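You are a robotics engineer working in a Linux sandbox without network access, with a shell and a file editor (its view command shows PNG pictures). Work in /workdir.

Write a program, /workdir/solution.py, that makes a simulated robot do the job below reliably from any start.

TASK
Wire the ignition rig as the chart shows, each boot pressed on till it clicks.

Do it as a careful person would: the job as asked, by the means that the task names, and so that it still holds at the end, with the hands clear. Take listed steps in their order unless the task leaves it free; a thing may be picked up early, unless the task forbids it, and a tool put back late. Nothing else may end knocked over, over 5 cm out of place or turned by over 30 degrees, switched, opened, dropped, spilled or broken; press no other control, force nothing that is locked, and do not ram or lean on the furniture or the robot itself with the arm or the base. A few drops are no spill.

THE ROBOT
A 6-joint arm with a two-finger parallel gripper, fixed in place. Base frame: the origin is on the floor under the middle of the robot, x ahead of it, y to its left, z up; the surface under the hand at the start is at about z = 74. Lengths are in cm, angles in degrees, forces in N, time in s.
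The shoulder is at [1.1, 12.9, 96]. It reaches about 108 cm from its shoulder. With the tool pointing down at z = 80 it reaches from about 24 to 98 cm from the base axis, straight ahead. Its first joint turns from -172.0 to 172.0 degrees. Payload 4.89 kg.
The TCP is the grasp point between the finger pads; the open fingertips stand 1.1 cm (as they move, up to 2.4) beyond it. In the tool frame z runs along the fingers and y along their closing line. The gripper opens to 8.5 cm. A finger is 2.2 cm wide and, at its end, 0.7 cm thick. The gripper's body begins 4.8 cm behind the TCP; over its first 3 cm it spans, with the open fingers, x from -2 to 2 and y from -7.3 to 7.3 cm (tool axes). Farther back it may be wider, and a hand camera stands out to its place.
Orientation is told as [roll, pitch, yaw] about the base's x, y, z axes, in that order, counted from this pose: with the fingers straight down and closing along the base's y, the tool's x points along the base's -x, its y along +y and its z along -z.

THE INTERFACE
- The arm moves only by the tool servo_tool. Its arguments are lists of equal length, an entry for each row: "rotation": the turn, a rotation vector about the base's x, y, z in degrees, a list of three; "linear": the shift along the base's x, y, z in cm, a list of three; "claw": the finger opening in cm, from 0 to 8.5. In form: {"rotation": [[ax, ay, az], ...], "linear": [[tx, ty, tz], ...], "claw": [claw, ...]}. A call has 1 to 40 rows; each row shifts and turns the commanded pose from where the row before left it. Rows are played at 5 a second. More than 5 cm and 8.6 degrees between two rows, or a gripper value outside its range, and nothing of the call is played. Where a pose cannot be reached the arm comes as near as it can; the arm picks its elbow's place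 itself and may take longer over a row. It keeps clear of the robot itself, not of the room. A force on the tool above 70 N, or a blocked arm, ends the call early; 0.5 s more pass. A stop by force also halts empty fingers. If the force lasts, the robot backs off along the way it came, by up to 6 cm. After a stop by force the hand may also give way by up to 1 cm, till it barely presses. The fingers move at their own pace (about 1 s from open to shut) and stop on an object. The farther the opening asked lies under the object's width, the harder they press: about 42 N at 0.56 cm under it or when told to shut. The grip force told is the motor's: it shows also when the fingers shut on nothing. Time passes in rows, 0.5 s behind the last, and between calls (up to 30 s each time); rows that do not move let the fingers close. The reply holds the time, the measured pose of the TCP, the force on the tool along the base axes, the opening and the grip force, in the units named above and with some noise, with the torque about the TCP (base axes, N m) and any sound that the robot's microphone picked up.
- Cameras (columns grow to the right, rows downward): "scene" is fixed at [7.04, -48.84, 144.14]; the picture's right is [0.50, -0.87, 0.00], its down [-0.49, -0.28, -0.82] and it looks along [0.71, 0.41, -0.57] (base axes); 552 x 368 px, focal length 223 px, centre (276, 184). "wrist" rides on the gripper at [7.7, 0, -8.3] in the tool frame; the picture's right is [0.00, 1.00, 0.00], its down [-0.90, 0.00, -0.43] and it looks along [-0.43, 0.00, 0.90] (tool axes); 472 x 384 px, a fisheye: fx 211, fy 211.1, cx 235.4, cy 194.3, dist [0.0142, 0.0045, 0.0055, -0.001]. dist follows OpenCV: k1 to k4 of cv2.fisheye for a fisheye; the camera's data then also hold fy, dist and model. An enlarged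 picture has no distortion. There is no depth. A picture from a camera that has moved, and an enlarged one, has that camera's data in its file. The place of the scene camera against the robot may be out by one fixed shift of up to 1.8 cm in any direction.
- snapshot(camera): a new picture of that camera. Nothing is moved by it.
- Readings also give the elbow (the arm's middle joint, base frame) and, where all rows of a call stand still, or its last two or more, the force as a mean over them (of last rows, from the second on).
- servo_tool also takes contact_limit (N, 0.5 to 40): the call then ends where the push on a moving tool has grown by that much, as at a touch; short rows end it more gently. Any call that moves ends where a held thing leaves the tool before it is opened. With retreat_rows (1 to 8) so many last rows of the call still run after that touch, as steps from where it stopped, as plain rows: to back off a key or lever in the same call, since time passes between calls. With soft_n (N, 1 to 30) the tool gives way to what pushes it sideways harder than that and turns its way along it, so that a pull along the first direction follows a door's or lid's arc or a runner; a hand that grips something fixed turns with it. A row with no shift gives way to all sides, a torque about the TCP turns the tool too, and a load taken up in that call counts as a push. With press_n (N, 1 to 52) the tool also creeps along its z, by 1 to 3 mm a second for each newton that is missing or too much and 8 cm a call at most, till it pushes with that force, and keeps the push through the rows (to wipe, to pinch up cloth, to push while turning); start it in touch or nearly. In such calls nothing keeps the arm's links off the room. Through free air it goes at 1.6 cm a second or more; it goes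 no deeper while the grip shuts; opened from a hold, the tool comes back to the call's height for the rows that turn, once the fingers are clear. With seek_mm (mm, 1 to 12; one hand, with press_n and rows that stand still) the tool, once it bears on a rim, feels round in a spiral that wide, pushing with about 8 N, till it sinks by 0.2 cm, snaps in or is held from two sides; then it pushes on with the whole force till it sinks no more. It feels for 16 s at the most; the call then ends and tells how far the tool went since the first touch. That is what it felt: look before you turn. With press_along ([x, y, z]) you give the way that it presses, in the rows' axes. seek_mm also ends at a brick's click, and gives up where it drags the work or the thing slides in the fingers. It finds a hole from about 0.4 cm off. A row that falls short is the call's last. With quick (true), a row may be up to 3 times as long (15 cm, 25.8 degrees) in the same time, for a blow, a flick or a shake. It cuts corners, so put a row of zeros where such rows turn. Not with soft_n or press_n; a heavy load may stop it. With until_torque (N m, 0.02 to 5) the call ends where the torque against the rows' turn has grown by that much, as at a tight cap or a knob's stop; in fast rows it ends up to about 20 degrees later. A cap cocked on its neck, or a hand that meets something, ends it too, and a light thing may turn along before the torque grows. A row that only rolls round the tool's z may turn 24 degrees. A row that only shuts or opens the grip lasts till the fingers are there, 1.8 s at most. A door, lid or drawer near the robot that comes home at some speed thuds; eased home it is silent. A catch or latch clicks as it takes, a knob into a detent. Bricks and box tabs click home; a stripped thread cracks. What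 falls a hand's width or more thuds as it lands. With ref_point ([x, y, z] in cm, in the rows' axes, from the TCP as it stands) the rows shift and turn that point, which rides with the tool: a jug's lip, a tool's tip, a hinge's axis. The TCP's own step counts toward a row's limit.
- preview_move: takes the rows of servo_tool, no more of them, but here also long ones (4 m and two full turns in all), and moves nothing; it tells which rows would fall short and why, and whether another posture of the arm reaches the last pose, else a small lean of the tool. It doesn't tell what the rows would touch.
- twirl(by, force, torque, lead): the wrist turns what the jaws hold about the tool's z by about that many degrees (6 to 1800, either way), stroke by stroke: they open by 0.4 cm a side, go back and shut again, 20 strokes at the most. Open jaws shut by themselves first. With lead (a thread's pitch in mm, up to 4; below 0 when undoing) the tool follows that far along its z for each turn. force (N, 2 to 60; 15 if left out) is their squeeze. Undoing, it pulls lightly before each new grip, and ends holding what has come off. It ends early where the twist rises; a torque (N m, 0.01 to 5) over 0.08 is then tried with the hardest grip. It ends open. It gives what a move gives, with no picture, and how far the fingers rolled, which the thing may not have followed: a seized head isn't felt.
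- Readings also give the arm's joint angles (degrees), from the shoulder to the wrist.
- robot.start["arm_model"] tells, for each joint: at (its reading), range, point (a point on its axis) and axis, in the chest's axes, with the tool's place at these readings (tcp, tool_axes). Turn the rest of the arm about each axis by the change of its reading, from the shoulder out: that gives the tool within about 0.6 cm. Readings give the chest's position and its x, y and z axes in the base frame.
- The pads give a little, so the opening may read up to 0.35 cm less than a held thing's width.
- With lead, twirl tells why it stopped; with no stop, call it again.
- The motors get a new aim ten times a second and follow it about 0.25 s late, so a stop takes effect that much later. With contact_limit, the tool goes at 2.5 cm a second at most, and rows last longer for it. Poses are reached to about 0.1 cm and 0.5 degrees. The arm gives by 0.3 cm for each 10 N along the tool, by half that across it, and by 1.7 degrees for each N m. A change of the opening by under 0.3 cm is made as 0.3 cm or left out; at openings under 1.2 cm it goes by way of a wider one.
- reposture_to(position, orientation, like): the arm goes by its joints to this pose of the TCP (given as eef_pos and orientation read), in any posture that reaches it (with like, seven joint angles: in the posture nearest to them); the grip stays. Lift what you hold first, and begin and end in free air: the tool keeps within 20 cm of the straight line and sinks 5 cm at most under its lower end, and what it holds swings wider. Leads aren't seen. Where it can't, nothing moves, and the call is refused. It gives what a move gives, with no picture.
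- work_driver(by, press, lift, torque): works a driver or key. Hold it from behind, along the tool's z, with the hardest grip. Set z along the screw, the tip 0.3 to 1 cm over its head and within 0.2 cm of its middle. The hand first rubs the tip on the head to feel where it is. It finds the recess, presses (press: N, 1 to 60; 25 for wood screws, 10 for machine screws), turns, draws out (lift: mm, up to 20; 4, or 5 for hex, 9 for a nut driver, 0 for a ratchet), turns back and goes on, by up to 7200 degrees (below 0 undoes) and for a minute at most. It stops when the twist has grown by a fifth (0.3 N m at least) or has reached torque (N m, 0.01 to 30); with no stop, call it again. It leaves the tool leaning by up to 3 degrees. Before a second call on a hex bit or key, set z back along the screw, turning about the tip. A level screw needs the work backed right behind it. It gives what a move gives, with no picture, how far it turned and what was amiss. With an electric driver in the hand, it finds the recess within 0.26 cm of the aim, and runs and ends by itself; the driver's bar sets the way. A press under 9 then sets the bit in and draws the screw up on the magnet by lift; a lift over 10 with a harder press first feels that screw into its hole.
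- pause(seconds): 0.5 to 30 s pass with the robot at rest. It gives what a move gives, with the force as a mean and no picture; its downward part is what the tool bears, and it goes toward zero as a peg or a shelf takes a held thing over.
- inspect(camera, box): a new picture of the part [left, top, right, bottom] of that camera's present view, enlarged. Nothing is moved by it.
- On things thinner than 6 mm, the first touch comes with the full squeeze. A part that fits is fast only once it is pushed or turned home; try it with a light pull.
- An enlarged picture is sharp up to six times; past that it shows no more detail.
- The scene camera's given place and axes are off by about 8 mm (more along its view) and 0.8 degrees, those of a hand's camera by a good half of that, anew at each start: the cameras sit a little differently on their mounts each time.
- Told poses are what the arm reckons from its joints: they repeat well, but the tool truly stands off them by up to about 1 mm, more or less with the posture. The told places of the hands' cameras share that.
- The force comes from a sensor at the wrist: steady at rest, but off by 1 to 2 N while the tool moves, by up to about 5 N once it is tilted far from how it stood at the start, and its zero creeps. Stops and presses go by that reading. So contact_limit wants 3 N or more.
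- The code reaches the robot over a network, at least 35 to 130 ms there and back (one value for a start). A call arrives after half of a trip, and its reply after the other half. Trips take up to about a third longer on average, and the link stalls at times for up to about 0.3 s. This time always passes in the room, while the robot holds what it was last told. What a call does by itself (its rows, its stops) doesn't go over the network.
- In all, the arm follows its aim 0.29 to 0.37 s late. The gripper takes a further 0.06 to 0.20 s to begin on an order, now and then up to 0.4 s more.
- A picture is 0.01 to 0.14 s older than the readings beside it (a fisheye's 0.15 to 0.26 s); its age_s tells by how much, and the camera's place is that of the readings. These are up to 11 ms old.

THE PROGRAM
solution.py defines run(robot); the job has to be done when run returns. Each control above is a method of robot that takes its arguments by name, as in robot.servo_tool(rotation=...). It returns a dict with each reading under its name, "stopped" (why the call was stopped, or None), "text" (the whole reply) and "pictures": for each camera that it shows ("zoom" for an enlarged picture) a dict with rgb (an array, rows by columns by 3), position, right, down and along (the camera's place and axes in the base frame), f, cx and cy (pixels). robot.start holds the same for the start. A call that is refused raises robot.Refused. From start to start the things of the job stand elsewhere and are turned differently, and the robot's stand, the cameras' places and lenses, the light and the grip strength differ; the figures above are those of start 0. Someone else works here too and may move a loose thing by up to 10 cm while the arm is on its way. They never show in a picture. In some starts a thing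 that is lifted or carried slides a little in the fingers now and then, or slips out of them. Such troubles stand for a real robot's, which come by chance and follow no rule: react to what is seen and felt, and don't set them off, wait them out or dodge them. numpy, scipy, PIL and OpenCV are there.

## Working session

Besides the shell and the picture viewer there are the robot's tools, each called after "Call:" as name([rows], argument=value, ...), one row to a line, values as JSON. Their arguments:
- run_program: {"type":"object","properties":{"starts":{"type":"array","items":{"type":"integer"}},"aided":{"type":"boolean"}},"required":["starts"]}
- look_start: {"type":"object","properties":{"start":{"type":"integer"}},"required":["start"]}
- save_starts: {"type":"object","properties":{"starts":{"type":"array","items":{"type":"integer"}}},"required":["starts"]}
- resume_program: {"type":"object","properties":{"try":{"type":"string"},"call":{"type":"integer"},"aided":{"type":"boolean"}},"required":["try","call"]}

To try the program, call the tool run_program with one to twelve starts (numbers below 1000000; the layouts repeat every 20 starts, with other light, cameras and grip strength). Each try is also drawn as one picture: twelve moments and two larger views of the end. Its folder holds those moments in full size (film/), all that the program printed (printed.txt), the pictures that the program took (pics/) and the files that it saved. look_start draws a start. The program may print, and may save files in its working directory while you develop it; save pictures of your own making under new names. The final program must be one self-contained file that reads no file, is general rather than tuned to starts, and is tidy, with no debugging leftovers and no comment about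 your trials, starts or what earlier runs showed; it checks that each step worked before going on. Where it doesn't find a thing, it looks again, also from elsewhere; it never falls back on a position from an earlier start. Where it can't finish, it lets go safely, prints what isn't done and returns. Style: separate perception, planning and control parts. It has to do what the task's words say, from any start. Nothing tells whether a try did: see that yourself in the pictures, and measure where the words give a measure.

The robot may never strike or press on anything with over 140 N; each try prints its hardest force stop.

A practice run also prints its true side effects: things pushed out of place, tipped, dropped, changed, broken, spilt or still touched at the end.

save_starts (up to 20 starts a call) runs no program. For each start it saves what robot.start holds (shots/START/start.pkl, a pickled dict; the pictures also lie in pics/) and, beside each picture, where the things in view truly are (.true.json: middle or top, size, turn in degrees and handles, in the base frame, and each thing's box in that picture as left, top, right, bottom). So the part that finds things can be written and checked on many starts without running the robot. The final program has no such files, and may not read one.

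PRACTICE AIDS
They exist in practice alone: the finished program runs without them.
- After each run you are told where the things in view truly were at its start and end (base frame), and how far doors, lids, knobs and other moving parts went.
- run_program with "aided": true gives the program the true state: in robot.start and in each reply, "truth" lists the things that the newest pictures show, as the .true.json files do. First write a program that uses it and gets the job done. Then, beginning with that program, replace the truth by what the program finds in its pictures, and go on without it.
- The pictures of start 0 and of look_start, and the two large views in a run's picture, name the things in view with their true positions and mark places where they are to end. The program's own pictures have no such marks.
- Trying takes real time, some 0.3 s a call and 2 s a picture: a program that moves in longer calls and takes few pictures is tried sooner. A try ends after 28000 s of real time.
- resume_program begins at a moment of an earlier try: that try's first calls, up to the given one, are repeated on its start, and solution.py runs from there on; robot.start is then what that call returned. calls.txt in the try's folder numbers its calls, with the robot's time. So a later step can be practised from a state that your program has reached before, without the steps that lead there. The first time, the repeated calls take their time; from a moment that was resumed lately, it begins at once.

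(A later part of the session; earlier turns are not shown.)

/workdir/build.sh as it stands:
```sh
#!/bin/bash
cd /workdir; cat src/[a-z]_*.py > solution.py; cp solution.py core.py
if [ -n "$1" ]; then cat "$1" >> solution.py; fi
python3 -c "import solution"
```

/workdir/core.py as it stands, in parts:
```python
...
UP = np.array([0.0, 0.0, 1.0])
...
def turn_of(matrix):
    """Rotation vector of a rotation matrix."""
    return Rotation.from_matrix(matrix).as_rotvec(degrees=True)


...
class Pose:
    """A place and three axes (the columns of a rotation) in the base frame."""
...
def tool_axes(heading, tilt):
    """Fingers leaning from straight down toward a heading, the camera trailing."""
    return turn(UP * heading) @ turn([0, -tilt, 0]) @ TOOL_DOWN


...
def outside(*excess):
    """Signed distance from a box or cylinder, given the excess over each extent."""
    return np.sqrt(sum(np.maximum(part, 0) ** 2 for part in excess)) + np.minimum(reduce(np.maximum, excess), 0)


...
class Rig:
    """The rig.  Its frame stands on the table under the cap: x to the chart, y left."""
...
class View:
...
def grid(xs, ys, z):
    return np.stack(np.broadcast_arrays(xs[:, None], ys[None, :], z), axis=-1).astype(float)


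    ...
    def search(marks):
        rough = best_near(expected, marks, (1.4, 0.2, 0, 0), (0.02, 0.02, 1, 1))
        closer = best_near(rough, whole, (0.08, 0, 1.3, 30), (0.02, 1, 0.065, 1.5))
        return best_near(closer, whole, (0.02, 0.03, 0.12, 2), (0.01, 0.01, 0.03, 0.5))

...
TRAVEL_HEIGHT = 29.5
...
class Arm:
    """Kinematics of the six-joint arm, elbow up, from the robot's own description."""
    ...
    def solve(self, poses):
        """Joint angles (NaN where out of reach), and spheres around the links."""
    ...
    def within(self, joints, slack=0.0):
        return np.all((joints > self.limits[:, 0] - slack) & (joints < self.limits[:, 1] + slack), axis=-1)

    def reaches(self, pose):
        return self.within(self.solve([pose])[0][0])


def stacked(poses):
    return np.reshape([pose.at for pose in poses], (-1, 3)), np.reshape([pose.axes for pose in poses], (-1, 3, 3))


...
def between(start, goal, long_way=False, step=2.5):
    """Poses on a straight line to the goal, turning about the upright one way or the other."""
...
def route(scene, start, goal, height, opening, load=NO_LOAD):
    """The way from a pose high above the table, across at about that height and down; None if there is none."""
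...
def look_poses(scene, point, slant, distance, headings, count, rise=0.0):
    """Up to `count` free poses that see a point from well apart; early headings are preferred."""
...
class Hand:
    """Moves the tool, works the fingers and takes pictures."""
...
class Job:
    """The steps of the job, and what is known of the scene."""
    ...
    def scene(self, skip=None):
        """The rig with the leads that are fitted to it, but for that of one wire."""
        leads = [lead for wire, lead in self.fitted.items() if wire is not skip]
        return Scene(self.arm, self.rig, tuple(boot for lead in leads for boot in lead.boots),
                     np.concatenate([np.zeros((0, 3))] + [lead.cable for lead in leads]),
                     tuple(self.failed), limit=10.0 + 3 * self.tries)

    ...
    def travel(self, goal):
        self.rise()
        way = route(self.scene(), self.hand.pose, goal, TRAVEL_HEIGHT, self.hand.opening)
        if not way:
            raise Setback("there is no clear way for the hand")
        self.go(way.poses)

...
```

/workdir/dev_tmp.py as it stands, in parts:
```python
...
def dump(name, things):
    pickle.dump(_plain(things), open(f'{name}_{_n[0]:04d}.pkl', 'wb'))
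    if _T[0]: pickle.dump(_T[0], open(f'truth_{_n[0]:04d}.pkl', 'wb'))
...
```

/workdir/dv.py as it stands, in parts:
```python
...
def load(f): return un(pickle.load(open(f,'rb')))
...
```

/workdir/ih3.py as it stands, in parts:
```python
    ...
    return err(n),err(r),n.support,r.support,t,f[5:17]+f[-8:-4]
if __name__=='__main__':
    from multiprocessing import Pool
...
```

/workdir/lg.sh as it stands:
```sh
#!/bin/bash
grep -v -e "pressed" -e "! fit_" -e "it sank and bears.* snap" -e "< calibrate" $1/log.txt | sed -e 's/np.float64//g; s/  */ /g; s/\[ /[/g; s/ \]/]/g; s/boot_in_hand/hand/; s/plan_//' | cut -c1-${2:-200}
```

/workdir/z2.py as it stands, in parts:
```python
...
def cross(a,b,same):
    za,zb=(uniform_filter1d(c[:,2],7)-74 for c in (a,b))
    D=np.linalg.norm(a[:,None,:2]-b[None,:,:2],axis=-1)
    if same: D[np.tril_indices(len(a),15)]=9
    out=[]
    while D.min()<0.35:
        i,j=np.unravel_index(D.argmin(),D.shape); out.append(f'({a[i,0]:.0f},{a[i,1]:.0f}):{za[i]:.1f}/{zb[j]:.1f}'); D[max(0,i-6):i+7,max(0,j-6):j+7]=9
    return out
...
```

Call:
run_program(starts=[117], aided=true)

```text
start 117: the program ran to its end; ended at 0 s after 3 calls; force stops 0; side effects: none; picture: runs/032_start117/film.png
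truly, at the start (base frame, cm): blue coil lead middle [35.6, 20.9, 74.4]; short tower boot middle [35.4, 11.8, 74.9], turned -67.0 degrees; short tower boot middle [39.7, 12.8, 74.9], turned -97.0 degrees; red plug lead middle [57.8, 27.6, 74.4]; short tower boot middle [58.0, 18.3, 74.9], turned -70.0 degrees; long plug boot middle [62.1, 19.9, 74.8], turned -75.0 degrees; red plug lead middle [72.1, 28.8, 74.4]; short tower boot middle [67.6, 20.6, 74.9], turned -100.0 degrees; long plug boot middle [71.9, 19.9, 74.8], turned -106.0 degrees; red plug lead middle [42.0, -34.6, 74.4]; short tower boot middle [46.3, -26.4, 74.9], turned -126.0 degrees; long plug boot middle [49.3, -29.6, 74.8], turned -79.0 degrees; red plug lead middle [65.9, -35.5, 74.4]; short tower boot middle [64.9, -26.3, 74.9], turned -92.0 degrees; long plug boot middle [69.2, -27.2, 74.8], turned -46.0 degrees
truly, at the end (base frame, cm): blue coil lead middle [35.6, 20.9, 74.4]; short tower boot middle [35.4, 11.8, 74.9], turned -67.0 degrees; short tower boot middle [39.7, 12.8, 74.9], turned -97.0 degrees; red plug lead middle [57.8, 27.6, 74.4]; short tower boot middle [58.0, 18.3, 74.9], turned -70.0 degrees; long plug boot middle [62.1, 19.9, 74.8], turned -75.0 degrees; red plug lead middle [72.1, 28.8, 74.4]; short tower boot middle [67.6, 20.6, 74.9], turned -100.0 degrees; long plug boot middle [71.9, 19.9, 74.8], turned -106.0 degrees; red plug lead middle [42.0, -34.6, 74.4]; short tower boot middle [46.3, -26.4, 74.9], turned -126.0 degrees; long plug boot middle [49.3, -29.6, 74.8], turned -79.0 degrees; red plug lead middle [65.9, -35.5, 74.4]; short tower boot middle [64.9, -26.3, 74.9], turned -92.0 degrees; long plug boot middle [69.2, -27.2, 74.8], turned -46.0 degrees
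plug boot', 'centre': [69.2, -27.2, 74.8], 'size': [1.6, 1.6, 4.2], 'yaw': -46.0, 'tilt': 90, 'foot_top_z': [74.0, 75.6]}]}
[ 42.   10.9 103.5] [[ -13.  -14.  116.   90.   77. -137.]] {'stopped': None, 'text': 'every row is in reach', 'every row is in reach': '', 'truth': [{'name': 'blue coil lead', 'centre': [35.6, 20.9, 74.4], 'corners': [[32.9, 26.5, 74.3], [35.0, 13.3, 74.9], [39.3, 14.2, 74.9], [36.3, 27.1, 74.3]], 'top_z': 75.0}, {'name': 'short tower boot', 'centre': [35.4, 11.8, 74.9], 'size': [1.8, 1.8, 3.2], 'yaw': -67.0, 'tilt': 90, 'foot_top_z': [74.0, 75.8]}, {'name': 'short tower boot', 'centre': [39.7, 12.8, 74.9], 'size': [1.8, 1.8, 3.2], 'yaw': -97.0, 'tilt': 90, 'foot_top_z': [74.0, 75.8]}, {'name': 'red plug lead', 'centre': [57.8, 27.6, 74.4], 'corners': [[55.1, 33.1, 74.3], [57.6, 19.8, 74.9], [61.6, 21.8, 74.8], [58.6, 33.6, 74.3]], 'top_z': 75.0}, {'name': 'short tower boot', 'centre': [58.0, 18.3, 74.9], 'size': [1.8, 1.8, 3.2], 'yaw': -70.0, 'tilt': 90, 'foot_top_z': [74.0, 75.8]}, {'name': 'long plug boot', 'centre': [62.1, 19.9, 74.8], 'size': [1.6, 1.6, 4.2], 'yaw': -75.0, 'tilt': 90, 'foot_top_z': [74.0, 75.6]}, {'name': 'red plug lead', 'centre': [72.1, 28.8, 74.4], 'corners': [[68.0, 22.1, 74.9], [72.5, 21.8, 74.8], [75.9, 33.4, 74.3], [72.6, 34.8, 74.3]], 'top_z': 75.0}, {'name': 'short tower boot', 'centre': [67.6, 20.6, 74.9], 'size': [1.8, 1.8, 3.2], 'yaw': -100.0, 'tilt': 90, 'foot_top_z': [74.0, 75.8]}, {'name': 'long plug boot', 'centre': [71.9, 19.9, 74.8], 'size': [1.6, 1.6, 4.2], 'yaw': -106.0, 'tilt': 90, 'foot_top_z': [74.0, 75.6]}, {'name': 'red plug lead', 'centre': [42.0, -34.6, 74.4], 'corners': [[36.9, -37.1, 74.3], [39.6, -39.7, 74.3], [48.0, -31.1, 74.8], [45.3, -27.5, 74.9]], 'top_z': 75.0}, {'name': 'short tower boot',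 'centre': [46.3, -26.4, 74.9], 'size': [1.8, 1.8, 3.2], 'yaw': -126.0, 'tilt': 90, 'foot_top_z': [74.0, 75.8]}, {'name': 'long plug boot', 'centre': [49.3, -29.6, 74.8], 'size': [1.6, 1.6, 4.2], 'yaw': -79.0, 'tilt': 90, 'foot_top_z': [74.0, 75.6]}, {'name': 'red plug lead', 'centre': [65.9, -35.5, 74.4], 'corners': [[63.1, -40.4, 74.3], [66.7, -41.0, 74.3], [69.0, -29.2, 74.8], [64.7, -27.8, 74.9]], 'top_z': 75.0}, {'name': 'short tower boot', 'centre': [64.9, -26.3, 74.9], 'size': [1.8, 1.8, 3.2], 'yaw': -92.0, 'tilt': 90, 'foot_top_z': [74.0, 75.8]}, {'name': 'long plug boot', 'centre': [69.2, -27.2, 74.8], 'size': [1.6, 1.6, 4.2], 'yaw': -46.0, 'tilt': 90, 'foot_top_z': [74.0, 75.6]}]}
```

```bash
cd /workdir && sed "s/'truth'.*//" runs/032_start117/printed.txt | cut -c1-1200
```

```text
{'at': [-9.9, -4.64, 0.0, 102.3, 97.68, 89.97, -9.93], 'range': [[-170.0, 170.0], [-95.0, 112.0], [0.0, 0.0], [2.0, 164.0], [-66.0, 273.0], [-170.0, 170.0], [-175.0, 175.0]], 'point': [[6.0, 0.0, 0.0], [8.37, 13.59, 0.0], [8.37, 13.59, 0.0], [2.74, 1.28, 42.36], [41.01, -5.4, 37.14], [43.19, 7.11, 37.14], [53.05, 5.4, 27.14]], 'axis': [[0.0, 0.0, 1.0], [0.1719, 0.9851, 0.0], [0.0, 0.0, 0.0], [0.1719, 0.9851, 0.0], [-0.1719, -0.9851, 0.0], [-0.9851, 0.1719, -0.0003], [0.0004, 0.0005, -1.0]], 'slides': [False, False, False, False, False, False, False], 'tcp': [53.05, 5.41, 12.93], 'tool_axes': [[-1.0, -0.0005, -0.0004], [-0.0005, 1.0, 0.0005], [0.0004, 0.0005, -1.0]]}
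[ 6.01e+00 -7.60e-03  9.60e+01] 42.49865044218053 39.19775738314062 13.39721425134257 10.00417811122582 24.213089036812278
[ 31.   28.1 103.5] [[ 39. -13. 119. 103. 108.  97.]] {'stopped': None, 'text': 'every row is in reach', 'every row is in reach': '', 
[ 27.9  14.  103.5] [[-14. -57. 139.  95.  77. -45.]] {'stopped': None, 'text': 'every row is in reach', 'every row is in reach': '', 
[ 42.   10.9 103.5] [[ -13.  -14.  116.   90.   77. -137.]] {'stopped': None, 'text': 'every row is in reach', 'every row is in reach': '', 
```

```bash
cd /workdir && grep -n "snapshot" runs/031_start117/calls.txt | awk '{printf "%s:%s ", $1,$2}'; echo; sed -n 205,262p runs/031_start117/calls.txt | awk '{printf "%s:%s:%s  ", $1,$2,substr($4,1,5)}'; echo; cat dev_resume.py; python3 -c "
import json; d=json.load(open('runs/031_start117/pics/268_zoom.json')); print(d)"
```

```text
4:4:4.5 32:32:52.7 35:35:58.8 119:119:266.6 122:122:272.7 224:224:562.6 227:227:568.7 247:247:599.9 250:250:606.0 270:270:637.1 273:273:643.5 293:293:674.8 296:296:680.9 316:316:712.2 319:319:718.3 339:339:749.5 342:342:755.6 362:362:786.8 365:365:792.8 385:385:823.9 388:388:829.9 468:468:1071.6 471:471:1077.7 
205:529.0:servo  206:530.6:servo  207:533.6:servo  208:539.8:servo  209:541.2:servo  210:543.7:servo  211:544.9:pause  212:545.0:inspe  213:547.4:servo  214:548.5:pause  215:548.6:inspe  216:550.9:servo  217:552.2:pause  218:552.3:inspe  219:554.9:servo  220:556.0:pause  221:556.2:inspe  222:561.4:servo  223:562.5:pause  224:562.6:snaps  225:567.5:servo  226:568.6:pause  227:568.7:snaps  228:574.2:servo  229:575.3:pause  230:575.4:inspe  231:576.8:servo  232:577.9:pause  233:581.2:servo  234:582.3:pause  235:582.5:inspe  236:584.9:servo  237:586.0:pause  238:586.1:inspe  239:588.5:servo  240:589.6:pause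  241:589.7:inspe  242:592.3:servo  243:593.4:pause  244:593.6:inspe  245:598.6:servo  246:599.7:pause  247:599.9:snaps  248:604.7:servo  249:605.8:pause  250:606.0:snaps  251:611.5:servo  252:612.6:pause  253:612.7:inspe  254:614.1:servo  255:615.3:pause  256:618.5:servo  257:619.6:pause  258:619.8:inspe  259:622.1:servo  260:623.2:pause  261:623.4:inspe  262:625.8:servo  

def _resume(robot):
    import glob
    robot.start["pictures"] = robot.snapshot(camera="wrist")["pictures"]
    job = Job(robot)
    job.rig = Rig(*RIG); job.hand.mount = np.array(MOUNT)
    T = job.rig.terminals
    W = {'1': Wire('red', (T['plug 1'], T['rear left tower'])), '2': Wire('red', (T['plug 2'], T['front left tower'])),
         '3': Wire('red', (T['plug 3'], T['rear right tower'])), '4': Wire('red', (T['plug 4'], T['front right tower'])), 'b': Wire('blue', (T['coil'], T['centre tower']))}
    job.wires = [W[k] for k in '12b34']
    for k in DONE:
        w = W[k]; bs = tuple(e.seated_boot(w.colour) for e in w.ends); job.seated |= set(w.ends); job.fitted[w] = Lead(bs, arch(bs[0].tip, bs[1].tip))
    for k in HALF:
        w = W[k]; b = w.ends[0].seated_boot(w.colour); job.seated.add(w.ends[0]); job.fitted[w] = Lead((b,), np.array([b.tip, b.tip + UP]))
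    if job.fitted: job.inspect()
    job.wire_up(); job.rise()
    print(job.unfinished())
_run = _resume
{'position': [24.55, 37.19, 108.95], 'right': [0.8251, 0.565, 0.0003], 'down': [0.4097, -0.5988, 0.6882], 'along': [0.3891, -0.5677, -0.7255], 'f': 695.0, 'cx': 237.5, 'cy': 423.0, 'age_s': 0.22}
```

```bash
cd /workdir && cat > dev_prev.py <<'EOF'


class Spy:
    def __init__(self, robot): self._r = robot; self.start = robot.start; self.Refused = robot.Refused
    def __getattr__(self, name):
        f = getattr(self._r, name)
        def g(**k):
            r = f(**k)
            if name == 'servo_tool':
                print(len(k['linear']), np.round(np.sum(k['linear'], axis=0), 1), r['text'].replace('\n', '; ')[:520])
            return r
        return g
def run(robot):
    robot.start["pictures"] = robot.snapshot(camera="wrist")["pictures"]
    job = Job(Spy(robot))
    job.rig = Rig([56.7, -8.5, 74], 0)
    poses = look_poses(job.scene(), np.array([35.85, 20.7, 74.28]), 30, 28, (0, 90, -90, 45, -45, 135, -135, 30, -30), 3)
    print(job.hand.pose.at, [p.at.round(1) for p in poses])
    way = route(job.scene(), job.hand.pose, poses[1], TRAVEL_HEIGHT, 3.0)
    print(job.arm.solve(way.poses)[0].round(0)[::2])
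    try: job.travel(poses[1])
    except Setback as e: print(e)
EOF
./build.sh dev_prev.py
```

```text
(no output)
```

Call:
resume_program(try="runs/031_start117", call=230)

```text
start 117: the program ran to its end; ended at 577 s after 2 calls; force stops 0; side effects: none; picture: runs/033_start117/film.png
truly, at the start (base frame, cm): blue coil lead middle [35.6, 20.9, 74.4]; short tower boot middle [35.4, 11.8, 74.9], turned -67.0 degrees; short tower boot middle [39.7, 12.8, 74.9], turned -97.0 degrees; red plug lead middle [57.8, 27.6, 74.4]; short tower boot middle [58.0, 18.3, 74.9], turned -70.0 degrees; long plug boot middle [62.1, 19.9, 74.8], turned -75.0 degrees; red plug lead middle [72.1, 28.8, 74.4]; short tower boot middle [67.6, 20.6, 74.9], turned -100.0 degrees; long plug boot middle [71.9, 19.9, 74.8], turned -106.0 degrees; red plug lead middle [42.0, -34.6, 74.4]; short tower boot middle [46.3, -26.4, 74.9], turned -126.0 degrees; long plug boot middle [49.3, -29.6, 74.8], turned -79.0 degrees; red plug lead middle [65.9, -35.5, 74.4]; short tower boot middle [64.9, -26.3, 74.9], turned -92.0 degrees; long plug boot middle [69.2, -27.2, 74.8], turned -46.0 degrees
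truly, at the end (base frame, cm): blue coil lead middle [35.6, 20.9, 74.4]; short tower boot middle [35.4, 11.8, 74.9], turned -67.0 degrees; short tower boot middle [39.7, 12.8, 74.9], turned -97.0 degrees; red plug lead middle [61.7, -2.5, 90.9]; long plug boot middle [68.7, -1.2, 83.3], turned -136.0 degrees; red plug lead middle [72.1, 28.8, 74.4]; short tower boot middle [67.6, 20.6, 74.9], turned -100.0 degrees; long plug boot middle [71.9, 19.9, 74.8], turned -106.0 degrees; red plug lead middle [62.7, 0.2, 90.9]; short tower boot middle [59.1, -6.1, 82.6], turned 11.0 degrees; long plug boot middle [68.7, 6.4, 83.3], turned -104.0 degrees
[ 30.21  29.02 103.46] [array([ 30.1,  29.1, 103.5]), array([ 27.5,  14.9, 103.5]), array([ 41.6,  12.3, 103.5])]
[[ 40. -16. 122. 106. 108.  88.]
 [ 37. -23. 127. 111. 107.  69.]
 [ 31. -30. 132. 114. 104.  48.]
 [ 23. -38. 136. 115.  98.  25.]
 [ 12. -46. 139. 111.  90.  -0.]
 [ -3. -54. 140. 102.  81. -29.]
 [-11. -57. 139.  95.  77. -44.]]
14 [ -2.7 -14.1   0. ] clock: 577.0; eef_pos: [29.8, 26.71, 103.49]; orientation: [0.0, -17.8, -40.5]; force: [-0.5, 1.3, -0.4]; torque: [-0.2, -0.08, -0.07]; opening: 2.77; finger_force: 0.1; joint angles: [38.4, -19.2, 0.0, 124.3, 108.6, 107.5, 78.5]; elbow: [-5.4, -8.1, 136.09]; out of reach, approached as far as the arm can: row 3 (row 3: the arm would meet the robot's body; short by 1.2 cm and 8.0 degrees); joints allow a turn about the tool's z of: [90.0, -250.0]; chest position: [0.01, -0.01, 96.0]; chest axes: [[1.0, 0.0, 0.0], [
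the hand fell short of where it was sent
```

```bash
cd /workdir && cat runs/031_start117/pics/000_scene.json; echo; for s in 115 116 100 107; do python3 -c "
import json; print(json.load(open('runs/031_start$s/pics/000_scene.json'))['position'])"; done; cat > dev_prev.py <<'EOF'


import pickle
def run(robot):
    hand, arm = Hand(robot), Arm(robot.start)
    rng = np.random.default_rng(0)
    def preview(goal):
        shift, rot = goal.at - hand.pose.at, turn_of(goal.axes @ hand.pose.axes.T)
        return robot.preview_move(rotation=[rot.tolist()], linear=[shift.tolist()], claw=[3.0])
    out = []
    while len(out) < 700:
        pose = Pose(np.array([rng.uniform(15, 55), rng.uniform(-50, 55), rng.uniform(76, 114)]), tool_axes(rng.uniform(-170, 170), rng.uniform(0, 60)))
        if not arm.reaches(pose): continue
        out.append((pose.at, pose.axes, preview(pose)['text']))
    pickle.dump((out, {k: v for k, v in robot.start.items() if k not in ('pictures', 'truth')}), open('prev.pkl', 'wb'))
    print(sum('every row' in o[2] for o in out))
EOF
./build.sh dev_prev.py
```

```text
{"position": [6.0, 62.82, 128.21], "right": [-0.9094, -0.4159, 0.0], "down": [-0.2255, 0.493, -0.8403], "along": [0.3495, -0.7641, -0.5422], "f": 246.1, "cx": 276.0, "cy": 184.0, "age_s": 0.114}
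[7.56, -49.02, 128.99]
[23.47, 48.21, 128.1]
[41.09, 62.82, 128.28]
[5.57, 62.72, 144.14]
```

View /workdir/runs/031_start117/pics/000_scene.png

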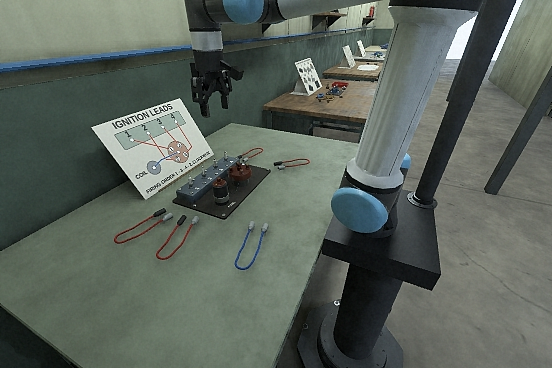

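Call:
run_program(starts=[117], aided=true)

```text
start 117: the program ran to its end; ended at 83 s after 700 calls; force stops 0; side effects: none; picture: runs/034_start117/film.png
truly, at the start (base frame, cm): blue coil lead middle [35.6, 20.9, 74.4]; short tower boot middle [35.4, 11.8, 74.9], turned -67.0 degrees; short tower boot middle [39.7, 12.8, 74.9], turned -97.0 degrees; red plug lead middle [57.8, 27.6, 74.4]; short tower boot middle [58.0, 18.3, 74.9], turned -70.0 degrees; long plug boot middle [62.1, 19.9, 74.8], turned -75.0 degrees; red plug lead middle [72.1, 28.8, 74.4]; short tower boot middle [67.6, 20.6, 74.9], turned -100.0 degrees; long plug boot middle [71.9, 19.9, 74.8], turned -106.0 degrees; red plug lead middle [42.0, -34.6, 74.4]; short tower boot middle [46.3, -26.4, 74.9], turned -126.0 degrees; long plug boot middle [49.3, -29.6, 74.8], turned -79.0 degrees; red plug lead middle [65.9, -35.5, 74.4]; short tower boot middle [64.9, -26.3, 74.9], turned -92.0 degrees; long plug boot middle [69.2, -27.2, 74.8], turned -46.0 degrees
truly, at the end (base frame, cm): blue coil lead middle [35.6, 20.9, 74.4]; short tower boot middle [35.4, 11.8, 74.9], turned -67.0 degrees; short tower boot middle [39.7, 12.8, 74.9], turned -97.0 degrees; red plug lead middle [57.8, 27.6, 74.4]; short tower boot middle [58.0, 18.3, 74.9], turned -70.0 degrees; long plug boot middle [62.1, 19.9, 74.8], turned -75.0 degrees; red plug lead middle [72.1, 28.8, 74.4]; short tower boot middle [67.6, 20.6, 74.9], turned -100.0 degrees; long plug boot middle [71.9, 19.9, 74.8], turned -106.0 degrees; red plug lead middle [42.0, -34.6, 74.4]; short tower boot middle [46.3, -26.4, 74.9], turned -126.0 degrees; long plug boot middle [49.3, -29.6, 74.8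], turned -79.0 degrees; red plug lead middle [65.9, -35.5, 74.4]; short tower boot middle [64.9, -26.3, 74.9], turned -92.0 degrees; long plug boot middle [69.2, -27.2, 74.8], turned -46.0 degrees
626
```

```bash
cd /workdir && cp final_v1.py core.py && cat > an1.py <<'EOF'
import pickle, re, sys, numpy as np
from core import *
from collections import Counter
out, start = pickle.load(open(sys.argv[1], 'rb'))
arm = Arm(start)
print(start.keys()); print(start['text'][:1500])
print(Counter(re.sub(r'[-\d.]+', '#', o[2])[:170] for o in out).most_common())
poses = [Pose(o[0], o[1]) for o in out]
J, _ = arm.solve(poses)
import matplotlib; matplotlib.use('Agg'); import matplotlib.pyplot as plt
kind = np.array([0 if 'every row' in o[2] else 1 if 'body' in o[2] else 2 if 'itself' in o[2] else 3 for o in out])
fig, ax = plt.subplots(1, 3, figsize=(18, 6))
for k, c in enumerate('grbk'):
    m = kind == k
    ax[0].plot(J[m, 0], J[m, 1], c + '.'); ax[1].plot(J[m, 2], J[m, 3], c + '.')
    at = np.array([p.at for p in poses]); ax[2].plot(at[m, 0], at[m, 1], c + '.')
for a in ax: a.grid()
plt.tight_layout(); plt.savefig('an1.png', dpi=75)
EOF
python3 an1.py runs/034_start117/prev.pkl
```

```text
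dict_keys(['stopped', 'text', 'clock', 'eef_pos', 'orientation', 'force', 'torque', 'opening', 'finger_force', 'joint angles', 'elbow', 'chest position', 'chest axes', 'arm_model'])
clock: 0.0
eef_pos: [53.06, 5.41, 108.94]
orientation: [0.0, 0.0, 0.0]
force: [0.0, 0.0, 0.0]
torque: [0.0, 0.0, 0.0]
opening: 8.51
finger_force: 0.0
joint angles: [-9.9, -4.6, 0.0, 102.3, 97.7, 90.0, -9.9]
elbow: [2.7, 1.3, 138.4]
chest position: [0.01, -0.01, 96.0]
chest axes: [[1.0, 0.0004, 0.0], [-0.0004, 1.0, 0.0], [0.0, 0.0, 1.0]]
[('every row is in reach', 626), ('would fall short: row # (row #: joint # at its end (# is at the shoulder); short by # cm and # degrees; another posture of the arm reaches the last pose)', 41), ("would fall short: row # (row #: the arm would meet the robot's body; short by # cm and # degrees; no clear posture reaches the last pose from here; it does with the tool ", 23), ("would fall short: row # (row #: the arm would meet the robot's body; short by # cm and # degrees; another posture of the arm reaches the last pose)", 8), ('would fall short: row # (row #: joint # at its end (# is at the shoulder); short by # cm and # degrees; no clear posture reaches the last pose from here; it does with the', 2)]Traceback (most recent call last):
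  File "/workdir/an1.py", line 10, in <module>
    import matplotlib; matplotlib.use('Agg'); import matplotlib.pyplot as plt
    ^^^^^^^^^^^^^^^^^
ModuleNotFoundError: No module named 'matplotlib'
```

```bash
cd /workdir && cat > an1.py <<'EOF'
import pickle, re, sys, numpy as np, cv2
from core import *
out, start = pickle.load(open(sys.argv[1], 'rb'))
arm = Arm(start)
poses = [Pose(o[0], o[1]) for o in out]
J, _ = arm.solve(poses)
kind = np.array([0 if 'every row' in o[2] else 1 if 'body' in o[2] else 2 for o in out])
at = np.array([p.at for p in poses])
def panel(x, y, xr, yr, sx, sy):
    im = np.full((560, 560, 3), 255, np.uint8)
    def px(a, b): return int((a - xr[0]) / (xr[1] - xr[0]) * 559), int(559 - (b - yr[0]) / (yr[1] - yr[0]) * 559)
    for a in range(xr[0], xr[1], sx): cv2.line(im, px(a, yr[0]), px(a, yr[1]), (220,) * 3); cv2.putText(im, str(a), px(a, yr[0]), 0, 0.4, (0, 0, 0))
    for b in range(yr[0], yr[1], sy): cv2.line(im, px(xr[0], b), px(xr[1], b), (220,) * 3); cv2.putText(im, str(b), px(xr[0], b), 0, 0.4, (0, 0, 0))
    for a, b, k in zip(x, y, kind): cv2.circle(im, px(a, b), 3, [(0, 160, 0), (0, 0, 255), (255, 150, 150)][k], -1)
    return im
cv2.imwrite('an1.png', np.hstack([panel(J[:, 0], J[:, 1], (-120, 100), (-90, 60), 20, 10), panel(at[:, 0], at[:, 1], (10, 60), (-50, 60), 5, 10)]))
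for j, o in zip(J, out):
    if 'body' in o[2]: print(j.round(0), o[0].round(0), re.search('short by ([^;]*)', o[2])[1])
EOF
python3 an1.py runs/034_start117/prev.pkl
```

```text
[ 48. -18. 133. 150. 131.  43.] [ 35.  29. 111.] 5.7 cm and 10.0 degrees
[ 37. -23. 115.  92. 104.  90.] [ 28.  25. 110.] 2.0 cm and 3.0 degrees
[-124.  -28.  130.   52.   64. -160.] [ 21. -21. 104.] 4.0 cm and 6.0 degrees
[ -51.  -55.  155.   75.   64. -137.] [27. 13. 90.] 5.6 cm and 15.0 degrees
[ 69. -17. 122.  68. 128. 142.] [ 15.  20. 105.] 16.2 cm and 31.0 degrees
[ 68.  -4. 111.  90. 136. 113.] [ 25.  34. 108.] 15.5 cm and 23.0 degrees
[ 53. -20. 146. 139. 127.  68.] [26. 24. 97.] 7.7 cm and 10.0 degrees
[ 77.  -2. 128. 120. 126. 100.] [16. 37. 95.] 21.3 cm and 17.0 degrees
[ 24.   9. 145. 112. 115. 156.] [19. 10. 80.] 2.1 cm and 6.0 degrees
[-32. -32. 152.  96. 111. 141.] [18. -2. 88.] 1.0 cm and 4.0 degrees
[-108.  -12.  117.  107.   57.  -86.] [ 19. -46. 108.] 3.3 cm and 2.0 degrees
[-80.  40. 154. 245.  92.   2.] [ 25. -40.  83.] 14.6 cm and 24.0 degrees
[-56. -25. 150. 146. 147.  65.] [ 16. -27. 103.] 2.9 cm and 8.0 degrees
[ 43. -22. 131. 127.  75. -39.] [ 20.  40. 103.] 7.7 cm and 14.0 degrees
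[ -73.  -92.  154.   48.   50. -112.] [33. 11. 93.] 3.2 cm and 6.0 degrees
[ 45. -45. 131.  85. 117.  91.] [ 18.  15. 107.] 4.6 cm and 7.0 degrees
[ 49. -29. 121.  77. 113. 125.] [ 18.  20. 107.] 8.8 cm and 18.0 degrees
[ 61. -10. 133. 175. 107.  13.] [ 25.  47. 110.] 16.4 cm and 22.0 degrees
[-111.    5.  140.  144.   58.  -91.] [ 18. -43.  86.] 5.4 cm and 3.0 degrees
[-63. -61. 156. 100.  98.  58.] [21. -8. 90.] 0.8 cm and 2.0 degrees
[  32.  -30.  137.  106.   89. -129.] [21. 25. 97.] 0.8 cm and 3.0 degrees
[  34.  -23.  141.  109.   78. -127.] [16. 29. 92.] 0.4 cm and 1.0 degrees
[ 45. -31. 149. 131.  86. -17.] [15. 30. 92.] 8.3 cm and 11.0 degrees
[ 37. -23. 122. 102.  89. -18.] [ 24.  31. 105.] 2.6 cm and 4.0 degrees
[-112.  -68.  143.   70.   86. -138.] [ 17. -12.  97.] 8.6 cm and 6.0 degrees
[-103.  -61.  144.   80.   82. -112.] [ 20. -14.  97.] 5.4 cm and 1.0 degrees
[-61.  51. 139. 248.  86.  -3.] [ 45. -38.  80.] 1.7 cm and 2.0 degrees
[ 47. -17. 155. 177. 123.  34.] [29. 26. 98.] 5.1 cm and 7.0 degrees
[ 45. -32. 131. 134. 101.  16.] [ 27.  33. 112.] 7.2 cm and 9.0 degrees
[ 47. -16. 139. 172. 115.  20.] [ 34.  34. 109.] 5.7 cm and 9.0 degrees
[ 56. -12. 132.  73. 132. 148.] [19. 14. 98.] 12.2 cm and 30.0 degrees
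```

View /workdir/an1.png

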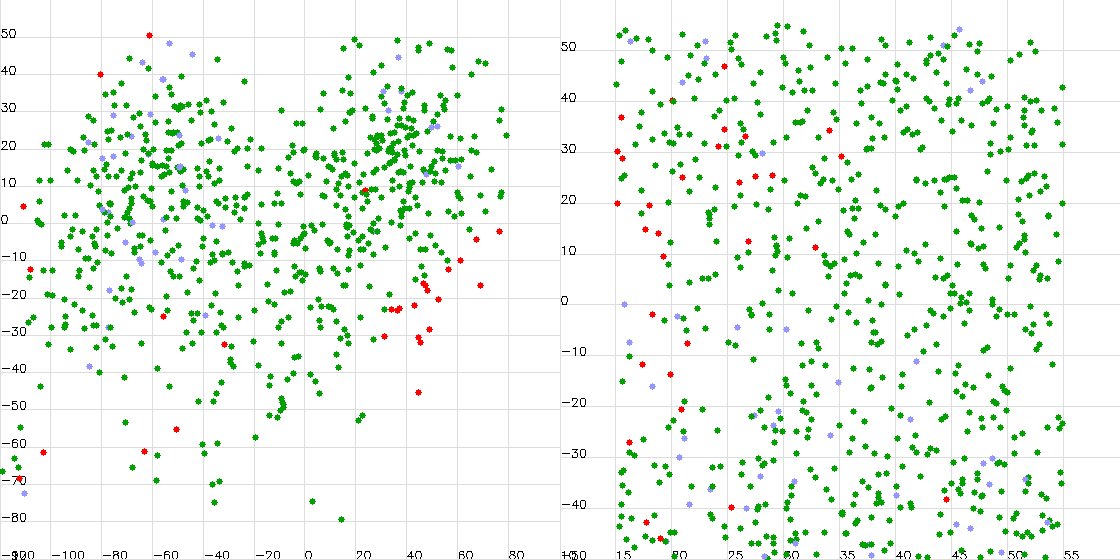

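```bash
cd /workdir && cat > dev_prev.py <<'EOF'


import pickle, re
def run(robot):
    hand, arm = Hand(robot), Arm(robot.start)
    rng = np.random.default_rng(int(hand.pose.at[0] * 100))
    def sample(low, high):
        while True:
            pose = Pose(rng.uniform(low, high), tool_axes(rng.uniform(-170, 170), rng.uniform(0, 65)))
            if arm.reaches(pose): return pose
    out = []
    while len(out) < 900:
        via = sample([25, -45, 85], [60, 50, 114])
        goal = sample([14, -35, 76], [42, 40, 114])
        first = between(hand.pose, via, step=6)
        if len(first) > 24: continue
        first = first[1::2] + [via] if len(first) % 2 else first[1::2]
        second = between(via, goal, step=1.5)
        poses = (first + second)
        if len(poses) > 40: continue
        J = arm.solve([hand.pose] + poses)[0]
        if not arm.within(J, 2.5).all() or np.abs(np.diff(J, axis=0)).max() > 45: continue
        chain = [hand.pose] + poses
        shifts = [(b.at - a.at).tolist() for a, b in zip(chain, chain[1:])]
        turns = [turn_of(b.axes @ a.axes.T).tolist() for a, b in zip(chain, chain[1:])]
        r = robot.preview_move(rotation=turns, linear=shifts, claw=[3.0] * len(shifts))
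        out.append(([(p.at, p.axes) for p in poses], r['text']))
    pickle.dump((out, {k: v for k, v in robot.start.items() if k not in ('pictures', 'truth')}), open('prev.pkl', 'wb'))
    print(sum('every row' in o[1] for o in out))
EOF
./build.sh dev_prev.py
```

```text
(no output)
```

Call:
run_program(starts=[117,115], aided=true)

```text
start 117: the program ran to its end; ended at 111 s after 900 calls; force stops 0; side effects: none; picture: runs/035_start117/film.png
truly, at the start (base frame, cm): blue coil lead middle [35.6, 20.9, 74.4]; short tower boot middle [35.4, 11.8, 74.9], turned -67.0 degrees; short tower boot middle [39.7, 12.8, 74.9], turned -97.0 degrees; red plug lead middle [57.8, 27.6, 74.4]; short tower boot middle [58.0, 18.3, 74.9], turned -70.0 degrees; long plug boot middle [62.1, 19.9, 74.8], turned -75.0 degrees; red plug lead middle [72.1, 28.8, 74.4]; short tower boot middle [67.6, 20.6, 74.9], turned -100.0 degrees; long plug boot middle [71.9, 19.9, 74.8], turned -106.0 degrees; red plug lead middle [42.0, -34.6, 74.4]; short tower boot middle [46.3, -26.4, 74.9], turned -126.0 degrees; long plug boot middle [49.3, -29.6, 74.8], turned -79.0 degrees; red plug lead middle [65.9, -35.5, 74.4]; short tower boot middle [64.9, -26.3, 74.9], turned -92.0 degrees; long plug boot middle [69.2, -27.2, 74.8], turned -46.0 degrees
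truly, at the end (base frame, cm): blue coil lead middle [35.6, 20.9, 74.4]; short tower boot middle [35.4, 11.8, 74.9], turned -67.0 degrees; short tower boot middle [39.7, 12.8, 74.9], turned -97.0 degrees; red plug lead middle [57.8, 27.6, 74.4]; short tower boot middle [58.0, 18.3, 74.9], turned -70.0 degrees; long plug boot middle [62.1, 19.9, 74.8], turned -75.0 degrees; red plug lead middle [72.1, 28.8, 74.4]; short tower boot middle [67.6, 20.6, 74.9], turned -100.0 degrees; long plug boot middle [71.9, 19.9, 74.8], turned -106.0 degrees; red plug lead middle [42.0, -34.6, 74.4]; short tower boot middle [46.3, -26.4, 74.9], turned -126.0 degrees; long plug boot middle [49.3, -29.6, 74.8], turned -79.0 degrees; red plug lead middle [65.9, -35.5, 74.4]; short tower boot middle [64.9, -26.3, 74.9], turned -92.0 degrees; long plug boot middle [69.2, -27.2, 74.8], turned -46.0 degrees
756

start 115: the program ran to its end; ended at 103 s after 900 calls; force stops 0; side effects: none; picture: runs/035_start115/film.png
truly, at the start (base frame, cm): blue coil lead middle [55.4, 22.7, 74.4]; short tower boot middle [55.9, 13.6, 74.9], turned -63.0 degrees; short tower boot middle [60.1, 14.9, 74.9], turned -92.0 degrees; red plug lead middle [69.0, 21.9, 74.4]; short tower boot middle [70.9, 12.8, 74.9], turned -59.0 degrees; long plug boot middle [74.7, 15.1, 74.8], turned -65.0 degrees; red plug lead middle [82.9, 21.5, 74.4]; short tower boot middle [82.9, 12.2, 74.9], turned -71.0 degrees; long plug boot middle [87.1, 13.7, 74.8], turned -76.0 degrees; red plug lead middle [62.7, -39.2, 74.4]; short tower boot middle [64.7, -30.2, 74.9], turned -112.0 degrees; long plug boot middle [68.5, -32.5, 74.8], turned -65.0 degrees; red plug lead middle [72.6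, -47.0, 74.4]; short tower boot middle [74.6, -37.9, 74.9], turned -111.0 degrees; long plug boot middle [78.4, -40.2, 74.8], turned -65.0 degrees
truly, at the end (base frame, cm): blue coil lead middle [55.4, 22.7, 74.4]; short tower boot middle [55.9, 13.6, 74.9], turned -63.0 degrees; short tower boot middle [60.1, 14.9, 74.9], turned -92.0 degrees; red plug lead middle [69.0, 21.9, 74.4]; short tower boot middle [70.9, 12.8, 74.9], turned -59.0 degrees; long plug boot middle [74.7, 15.1, 74.8], turned -65.0 degrees; red plug lead middle [82.9, 21.5, 74.4]; short tower boot middle [82.9, 12.2, 74.9], turned -71.0 degrees; long plug boot middle [87.1, 13.7, 74.8], turned -76.0 degrees; red plug lead middle [62.7, -39.2, 74.4]; short tower boot middle [64.7, -30.2, 74.9], turned -112.0 degrees; long plug boot middle [68.5, -32.5, 74.8], turned -65.0 degrees; red plug lead middle [72.6, -47.0, 74.4]; short tower boot middle [74.6, -37.9, 74.9], turned -111.0 degrees; long plug boot middle [78.4, -40.2, 74.8], turned -65.0 degrees
746
```

```bash
cd /workdir && cp final_v1.py core.py && cat > an2.py <<'EOF'
import pickle, re, sys, numpy as np, cv2
from core import *
from collections import Counter
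def load(run):
    out, start = pickle.load(open(f'runs/{run}/prev.pkl', 'rb'))
    bad, good, why = [], [], []
    for poses, text in out:
        poses = [Pose(*p) for p in poses]
        if 'every row' in text: good += poses; continue
        n = int(re.search(r'\(row (\d+)', text)[1])
        good += poses[:n - 1]; bad.append(poses[n - 1]); why.append(re.search(r'\(row \d+: ([^;]*)', text)[1])
    return Arm(start), good, bad, why
def panel(sets, xr, yr, sx, sy):
    im = np.full((450, 450, 3), 255, np.uint8)
    def px(a, b): return int((a - xr[0]) / (xr[1] - xr[0]) * 449), int(449 - (b - yr[0]) / (yr[1] - yr[0]) * 449)
    for a in range(xr[0], xr[1], sx): cv2.line(im, px(a, yr[0]), px(a, yr[1]), (220,) * 3); cv2.putText(im, str(a), px(a, yr[0]), 0, 0.4, (0, 0, 0))
    for b in range(yr[0], yr[1], sy): cv2.line(im, px(xr[0], b), px(xr[1], b), (220,) * 3); cv2.putText(im, str(b), px(xr[0], b), 0, 0.4, (0, 0, 0))
    for (pts, c, r) in sets:
        for a, b in pts: cv2.circle(im, px(a, b), r, c, -1)
    return im
if __name__ == '__main__':
    rows = []
    for run in sys.argv[1:]:
        arm, good, bad, why = load(run)
        print(Counter(why), arm.base)
        def feats(poses):
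            J, S = arm.solve(poses); r = np.radians(J)
            el = arm.base[:2] + arm.upper * np.sin(r[:, 1:2]) * np.column_stack([np.cos(r[:, 0]), np.sin(r[:, 0])])
            return J[:, :2], el, J[:, 2:4]
        g, b = feats(good), feats(bad)
        rows.append(np.hstack([panel([(g[k], (0, 180, 0), 1), (b[k], (0, 0, 255), 2)], *a) for k, a in enumerate([((-140, 100), (-100, 60), 20, 20), ((-40, 40), (-40, 40), 10, 10), ((80, 170), (0, 280), 10, 20)])]))
    cv2.imwrite('an1.png', np.vstack(rows))
EOF
python3 an2.py 035_start117 035_start115
```

```text
Counter({"the arm would meet the robot's body": 144}) [ 6.01e+00 -7.60e-03  9.60e+01]
Counter({"the arm would meet the robot's body": 154}) [ 6.01e+00 -1.76e-02  9.60e+01]
```

View /workdir/an1.png

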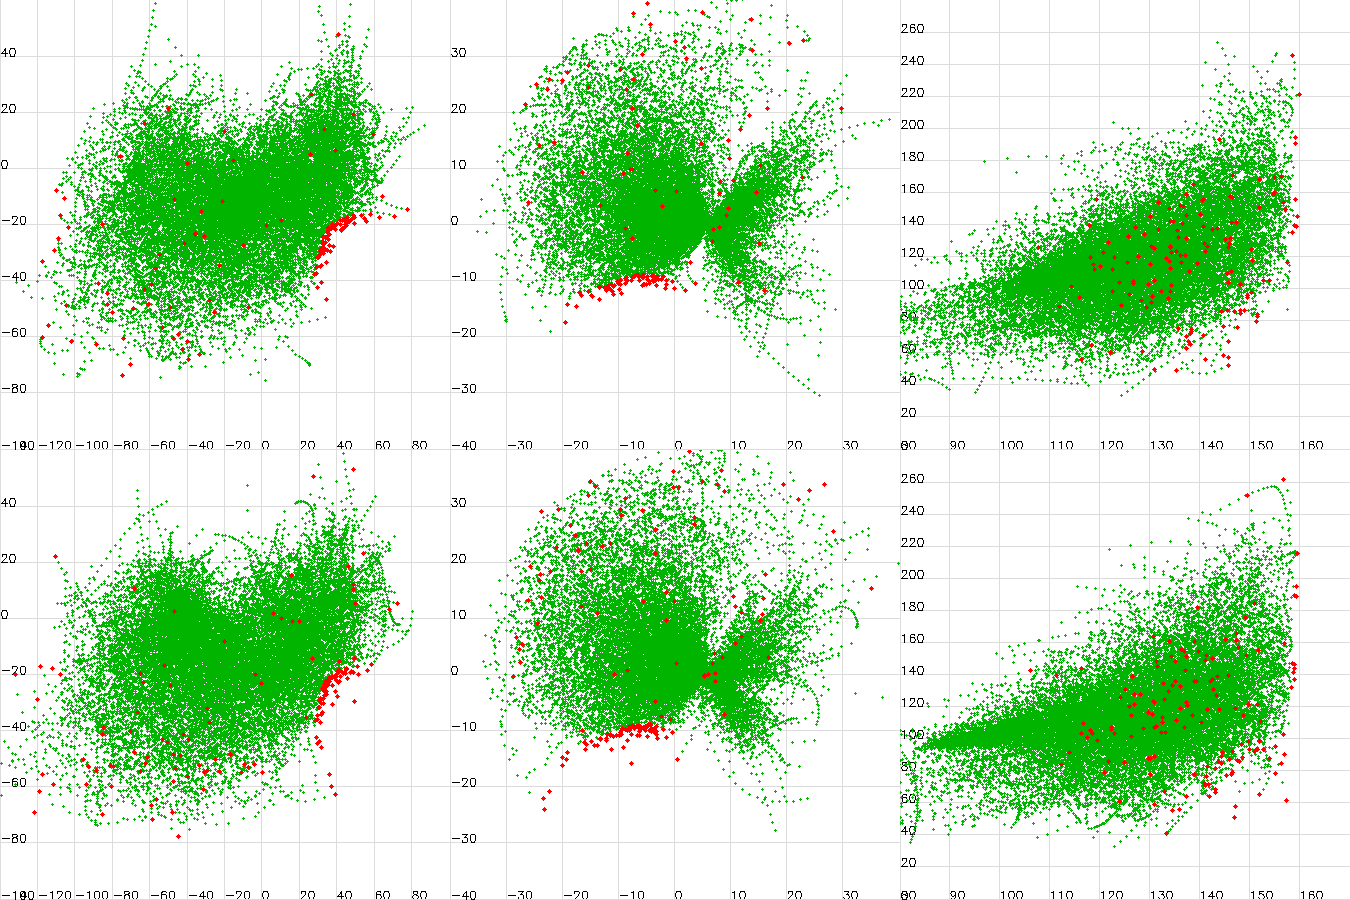

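```bash
cd /workdir && cat > an3.py <<'EOF'
from an2 import *
arm, good, bad, _ = load('035_start117'); _, g2, b2, _ = load('035_start115'); good += g2; bad += b2
def parts(poses):
    J, S = arm.solve(poses); r = np.radians(J); at, axes = stacked(poses)
    out = np.column_stack([np.cos(r[:, 0]), np.sin(r[:, 0]), 0 * r[:, 0]]); side = np.cross(UP, out)
    elbow = arm.base + arm.upper * (out * np.sin(r[:, 1:2]) + UP * np.cos(r[:, 1:2]))
    P = {f'l{k}': S[:, k, :3] for k in range(8)}
    P.update(elbow=elbow, upel=elbow + 13.6 * side, tcp=at, cam=at + axes @ [8.2, 0, -9.9], body=at - 12 * axes[..., 2])
    def seg(p, a, b):
        s = np.clip(np.sum((p - a) * (b - a), axis=-1) / np.sum((b - a) ** 2, axis=-1), 0, 1)
        return np.linalg.norm(p - a - s[:, None] * (b - a), axis=-1)
    F = {}
    for k, p in P.items():
        if k not in ('elbow', 'upel'):
            F[k, 'col'] = seg(p, arm.base - 16 * UP, arm.base + 2 * UP)
            F[k, 'sh'] = seg(p, arm.base, arm.base + 13.6 * side)
            F[k, 'up'] = seg(p, arm.base + 13.6 * side, elbow + 13.6 * side)
            F[k, 'plate'] = outside(*np.maximum(np.array([-15, -20, 0]) - p, p - [17, 20, 80]).T)
        if k in ('tcp', 'cam', 'body'): F[k, 'fore'] = seg(p, elbow, S[:, 5, :3])
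        F[k, 'mast'] = np.linalg.norm(p[:, :2] - [-7.5, -17], axis=1)
    F['bend', ''] = 170 - J[:, 2]
    return F, J, at
G, _, _ = parts(good); Bd, J, at = parts(bad)
left = np.ones(len(bad), bool)
for _ in range(14):
    best = max(G, key=lambda k: np.sum(left & (Bd[k] < np.percentile(G[k], 0.03) + 0.7)))
    t = np.percentile(G[best], 0.03); hit = left & (Bd[best] < t + 0.7)
    print(best, 'min good %.1f p0.03 %.1f' % (G[best].min(), t), hit.sum()); left &= ~hit
print(left.sum(), len(good))
for n in np.flatnonzero(left)[:25]:
    k = sorted(G, key=lambda k: Bd[k][n] - np.percentile(G[k], 0.03))[:2]
    print(J[n].round(0), at[n].round(0), [(kk, round(Bd[kk][n], 1)) for kk in k])
EOF
python3 an3.py | sed 's/np.float64//g'
```

```text
('elbow', 'mast') min good 7.3 p0.03 7.9 119
('body', 'fore') min good 11.7 p0.03 11.9 29
('l7', 'up') min good 15.9 p0.03 16.0 27
('tcp', 'up') min good 11.4 p0.03 12.8 23
('body', 'sh') min good 13.6 p0.03 15.7 17
('l4', 'mast') min good 10.6 p0.03 14.0 9
('upel', 'mast') min good 10.7 p0.03 15.2 6
('l1', 'plate') min good 11.9 p0.03 16.3 4
('cam', 'sh') min good 10.1 p0.03 10.6 3
('l6', 'mast') min good 7.7 p0.03 9.4 2
('body', 'col') min good 17.8 p0.03 19.4 2
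('l7', 'mast') min good 6.9 p0.03 8.7 1
('tcp', 'sh') min good 11.3 p0.03 12.4 1
('l0', 'col') min good 20.6 p0.03 23.9 0
55 48059
[ 44. -18. 130. 145. 114.  31.] [ 35.  33. 109.] [(('elbow', 'mast'), (8.7)), (('upel', 'mast'), (18.4))]
[ -23.  -35.  141.   71.   60. -145.] [24. 20. 97.] [(('tcp', 'up'), (15.1)), (('tcp', 'sh'), (15.1))]
[ 44. -18. 134.  94. 118. 131.] [21. 18. 96.] [(('elbow', 'mast'), (8.6)), (('upel', 'mast'), (18.3))]
[ 46. -18. 118. 120. 115.  50.] [ 33.  33. 112.] [(('elbow', 'mast'), (9.0)), (('upel', 'mast'), (18.1))]
[ 49. -17. 120. 114. 122.  71.] [ 31.  30. 109.] [(('elbow', 'mast'), (9.5)), (('upel', 'mast'), (17.4))]
[-45. -59. 145.  86.  77. -88.] [28.  4. 97.] [(('tcp', 'up'), (13.8)), (('tcp', 'sh'), (13.8))]
[ 34. -47. 141. 123.  80. -17.] [ 20.  30. 106.] [(('l7', 'up'), (20.0)), (('elbow', 'mast'), (12.0))]
[ 30. -43. 148. 141. 104.  18.] [ 29.  22. 104.] [(('l7', 'up'), (18.6)), (('l7', 'col'), (24.0))]
[ 53. -17. 134.  98. 144. 113.] [ 27.  18. 102.] [(('upel', 'mast'), (15.9)), (('body', 'fore'), (12.8))]
[ 29. -35. 146. 128. 106.  40.] [28. 20. 98.] [(('elbow', 'mast'), (9.4)), (('l7', 'up'), (18.9))]
[ 50. -18. 147. 171. 123.  31.] [ 31.  30. 103.] [(('elbow', 'mast'), (8.9)), (('upel', 'mast'), (16.9))]
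[ -25.  -51.  151.   97.   80. -100.] [27. 10. 92.] [(('body', 'up'), (17.2)), (('body', 'sh'), (17.2))]
[ 32. -41. 128.  93.  90.  -1.] [ 19.  24. 107.] [(('elbow', 'mast'), (10.2)), (('cam', 'fore'), (19.6))]
[ -59.  -42.  137.   63.   64. -146.] [ 31.   6. 100.] [(('tcp', 'up'), (13.6)), (('tcp', 'sh'), (13.6))]
[ -85.  -20.  138.   65.   63. -161.] [31. -7. 96.] [(('tcp', 'up'), (14.0)), (('tcp', 'sh'), (14.0))]
[ 29. -37. 130. 103. 109.  61.] [ 27.  18. 107.] [(('elbow', 'mast'), (10.0)), (('body', 'fore'), (17.9))]
[ -55.  -31.  148.   84.   63. -145.] [32.  6. 91.] [(('body', 'sh'), (16.9)), (('body', 'up'), (16.9))]
[ 43. -19. 121. 123. 110.  42.] [ 33.  32. 110.] [(('elbow', 'mast'), (8.6)), (('upel', 'mast'), (18.7))]
[ 42. -19. 123. 112. 129.  78.] [ 35.  24. 109.] [(('elbow', 'mast'), (8.7)), (('body', 'fore'), (15.0))]
[ -83.  -49.  150.   94.   80. -124.] [ 25. -11.  92.] [(('body', 'sh'), (16.9)), (('body', 'up'), (16.9))]
[-104.  -49.  150.   96.   75. -109.] [ 21. -19.  92.] [(('cam', 'mast'), (18.6)), (('body', 'sh'), (17.7))]
[ -95.  -50.  150.   98.   87. -119.] [ 19. -17.  92.] [(('body', 'sh'), (17.6)), (('body', 'up'), (17.6))]
[ 29. -45. 138. 121.  90.   1.] [ 25.  26. 107.] [(('cam', 'fore'), (19.7)), (('l7', 'up'), (20.9))]
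[ -85.  -41.  142.   64.   55. -143.] [34. -4. 99.] [(('body', 'sh'), (17.7)), (('body', 'up'), (17.7))]
[ 50. -14. 140. 154. 107.  28.] [28. 36. 99.] [(('upel', 'mast'), (18.2)), (('elbow', 'mast'), (11.3))]
```

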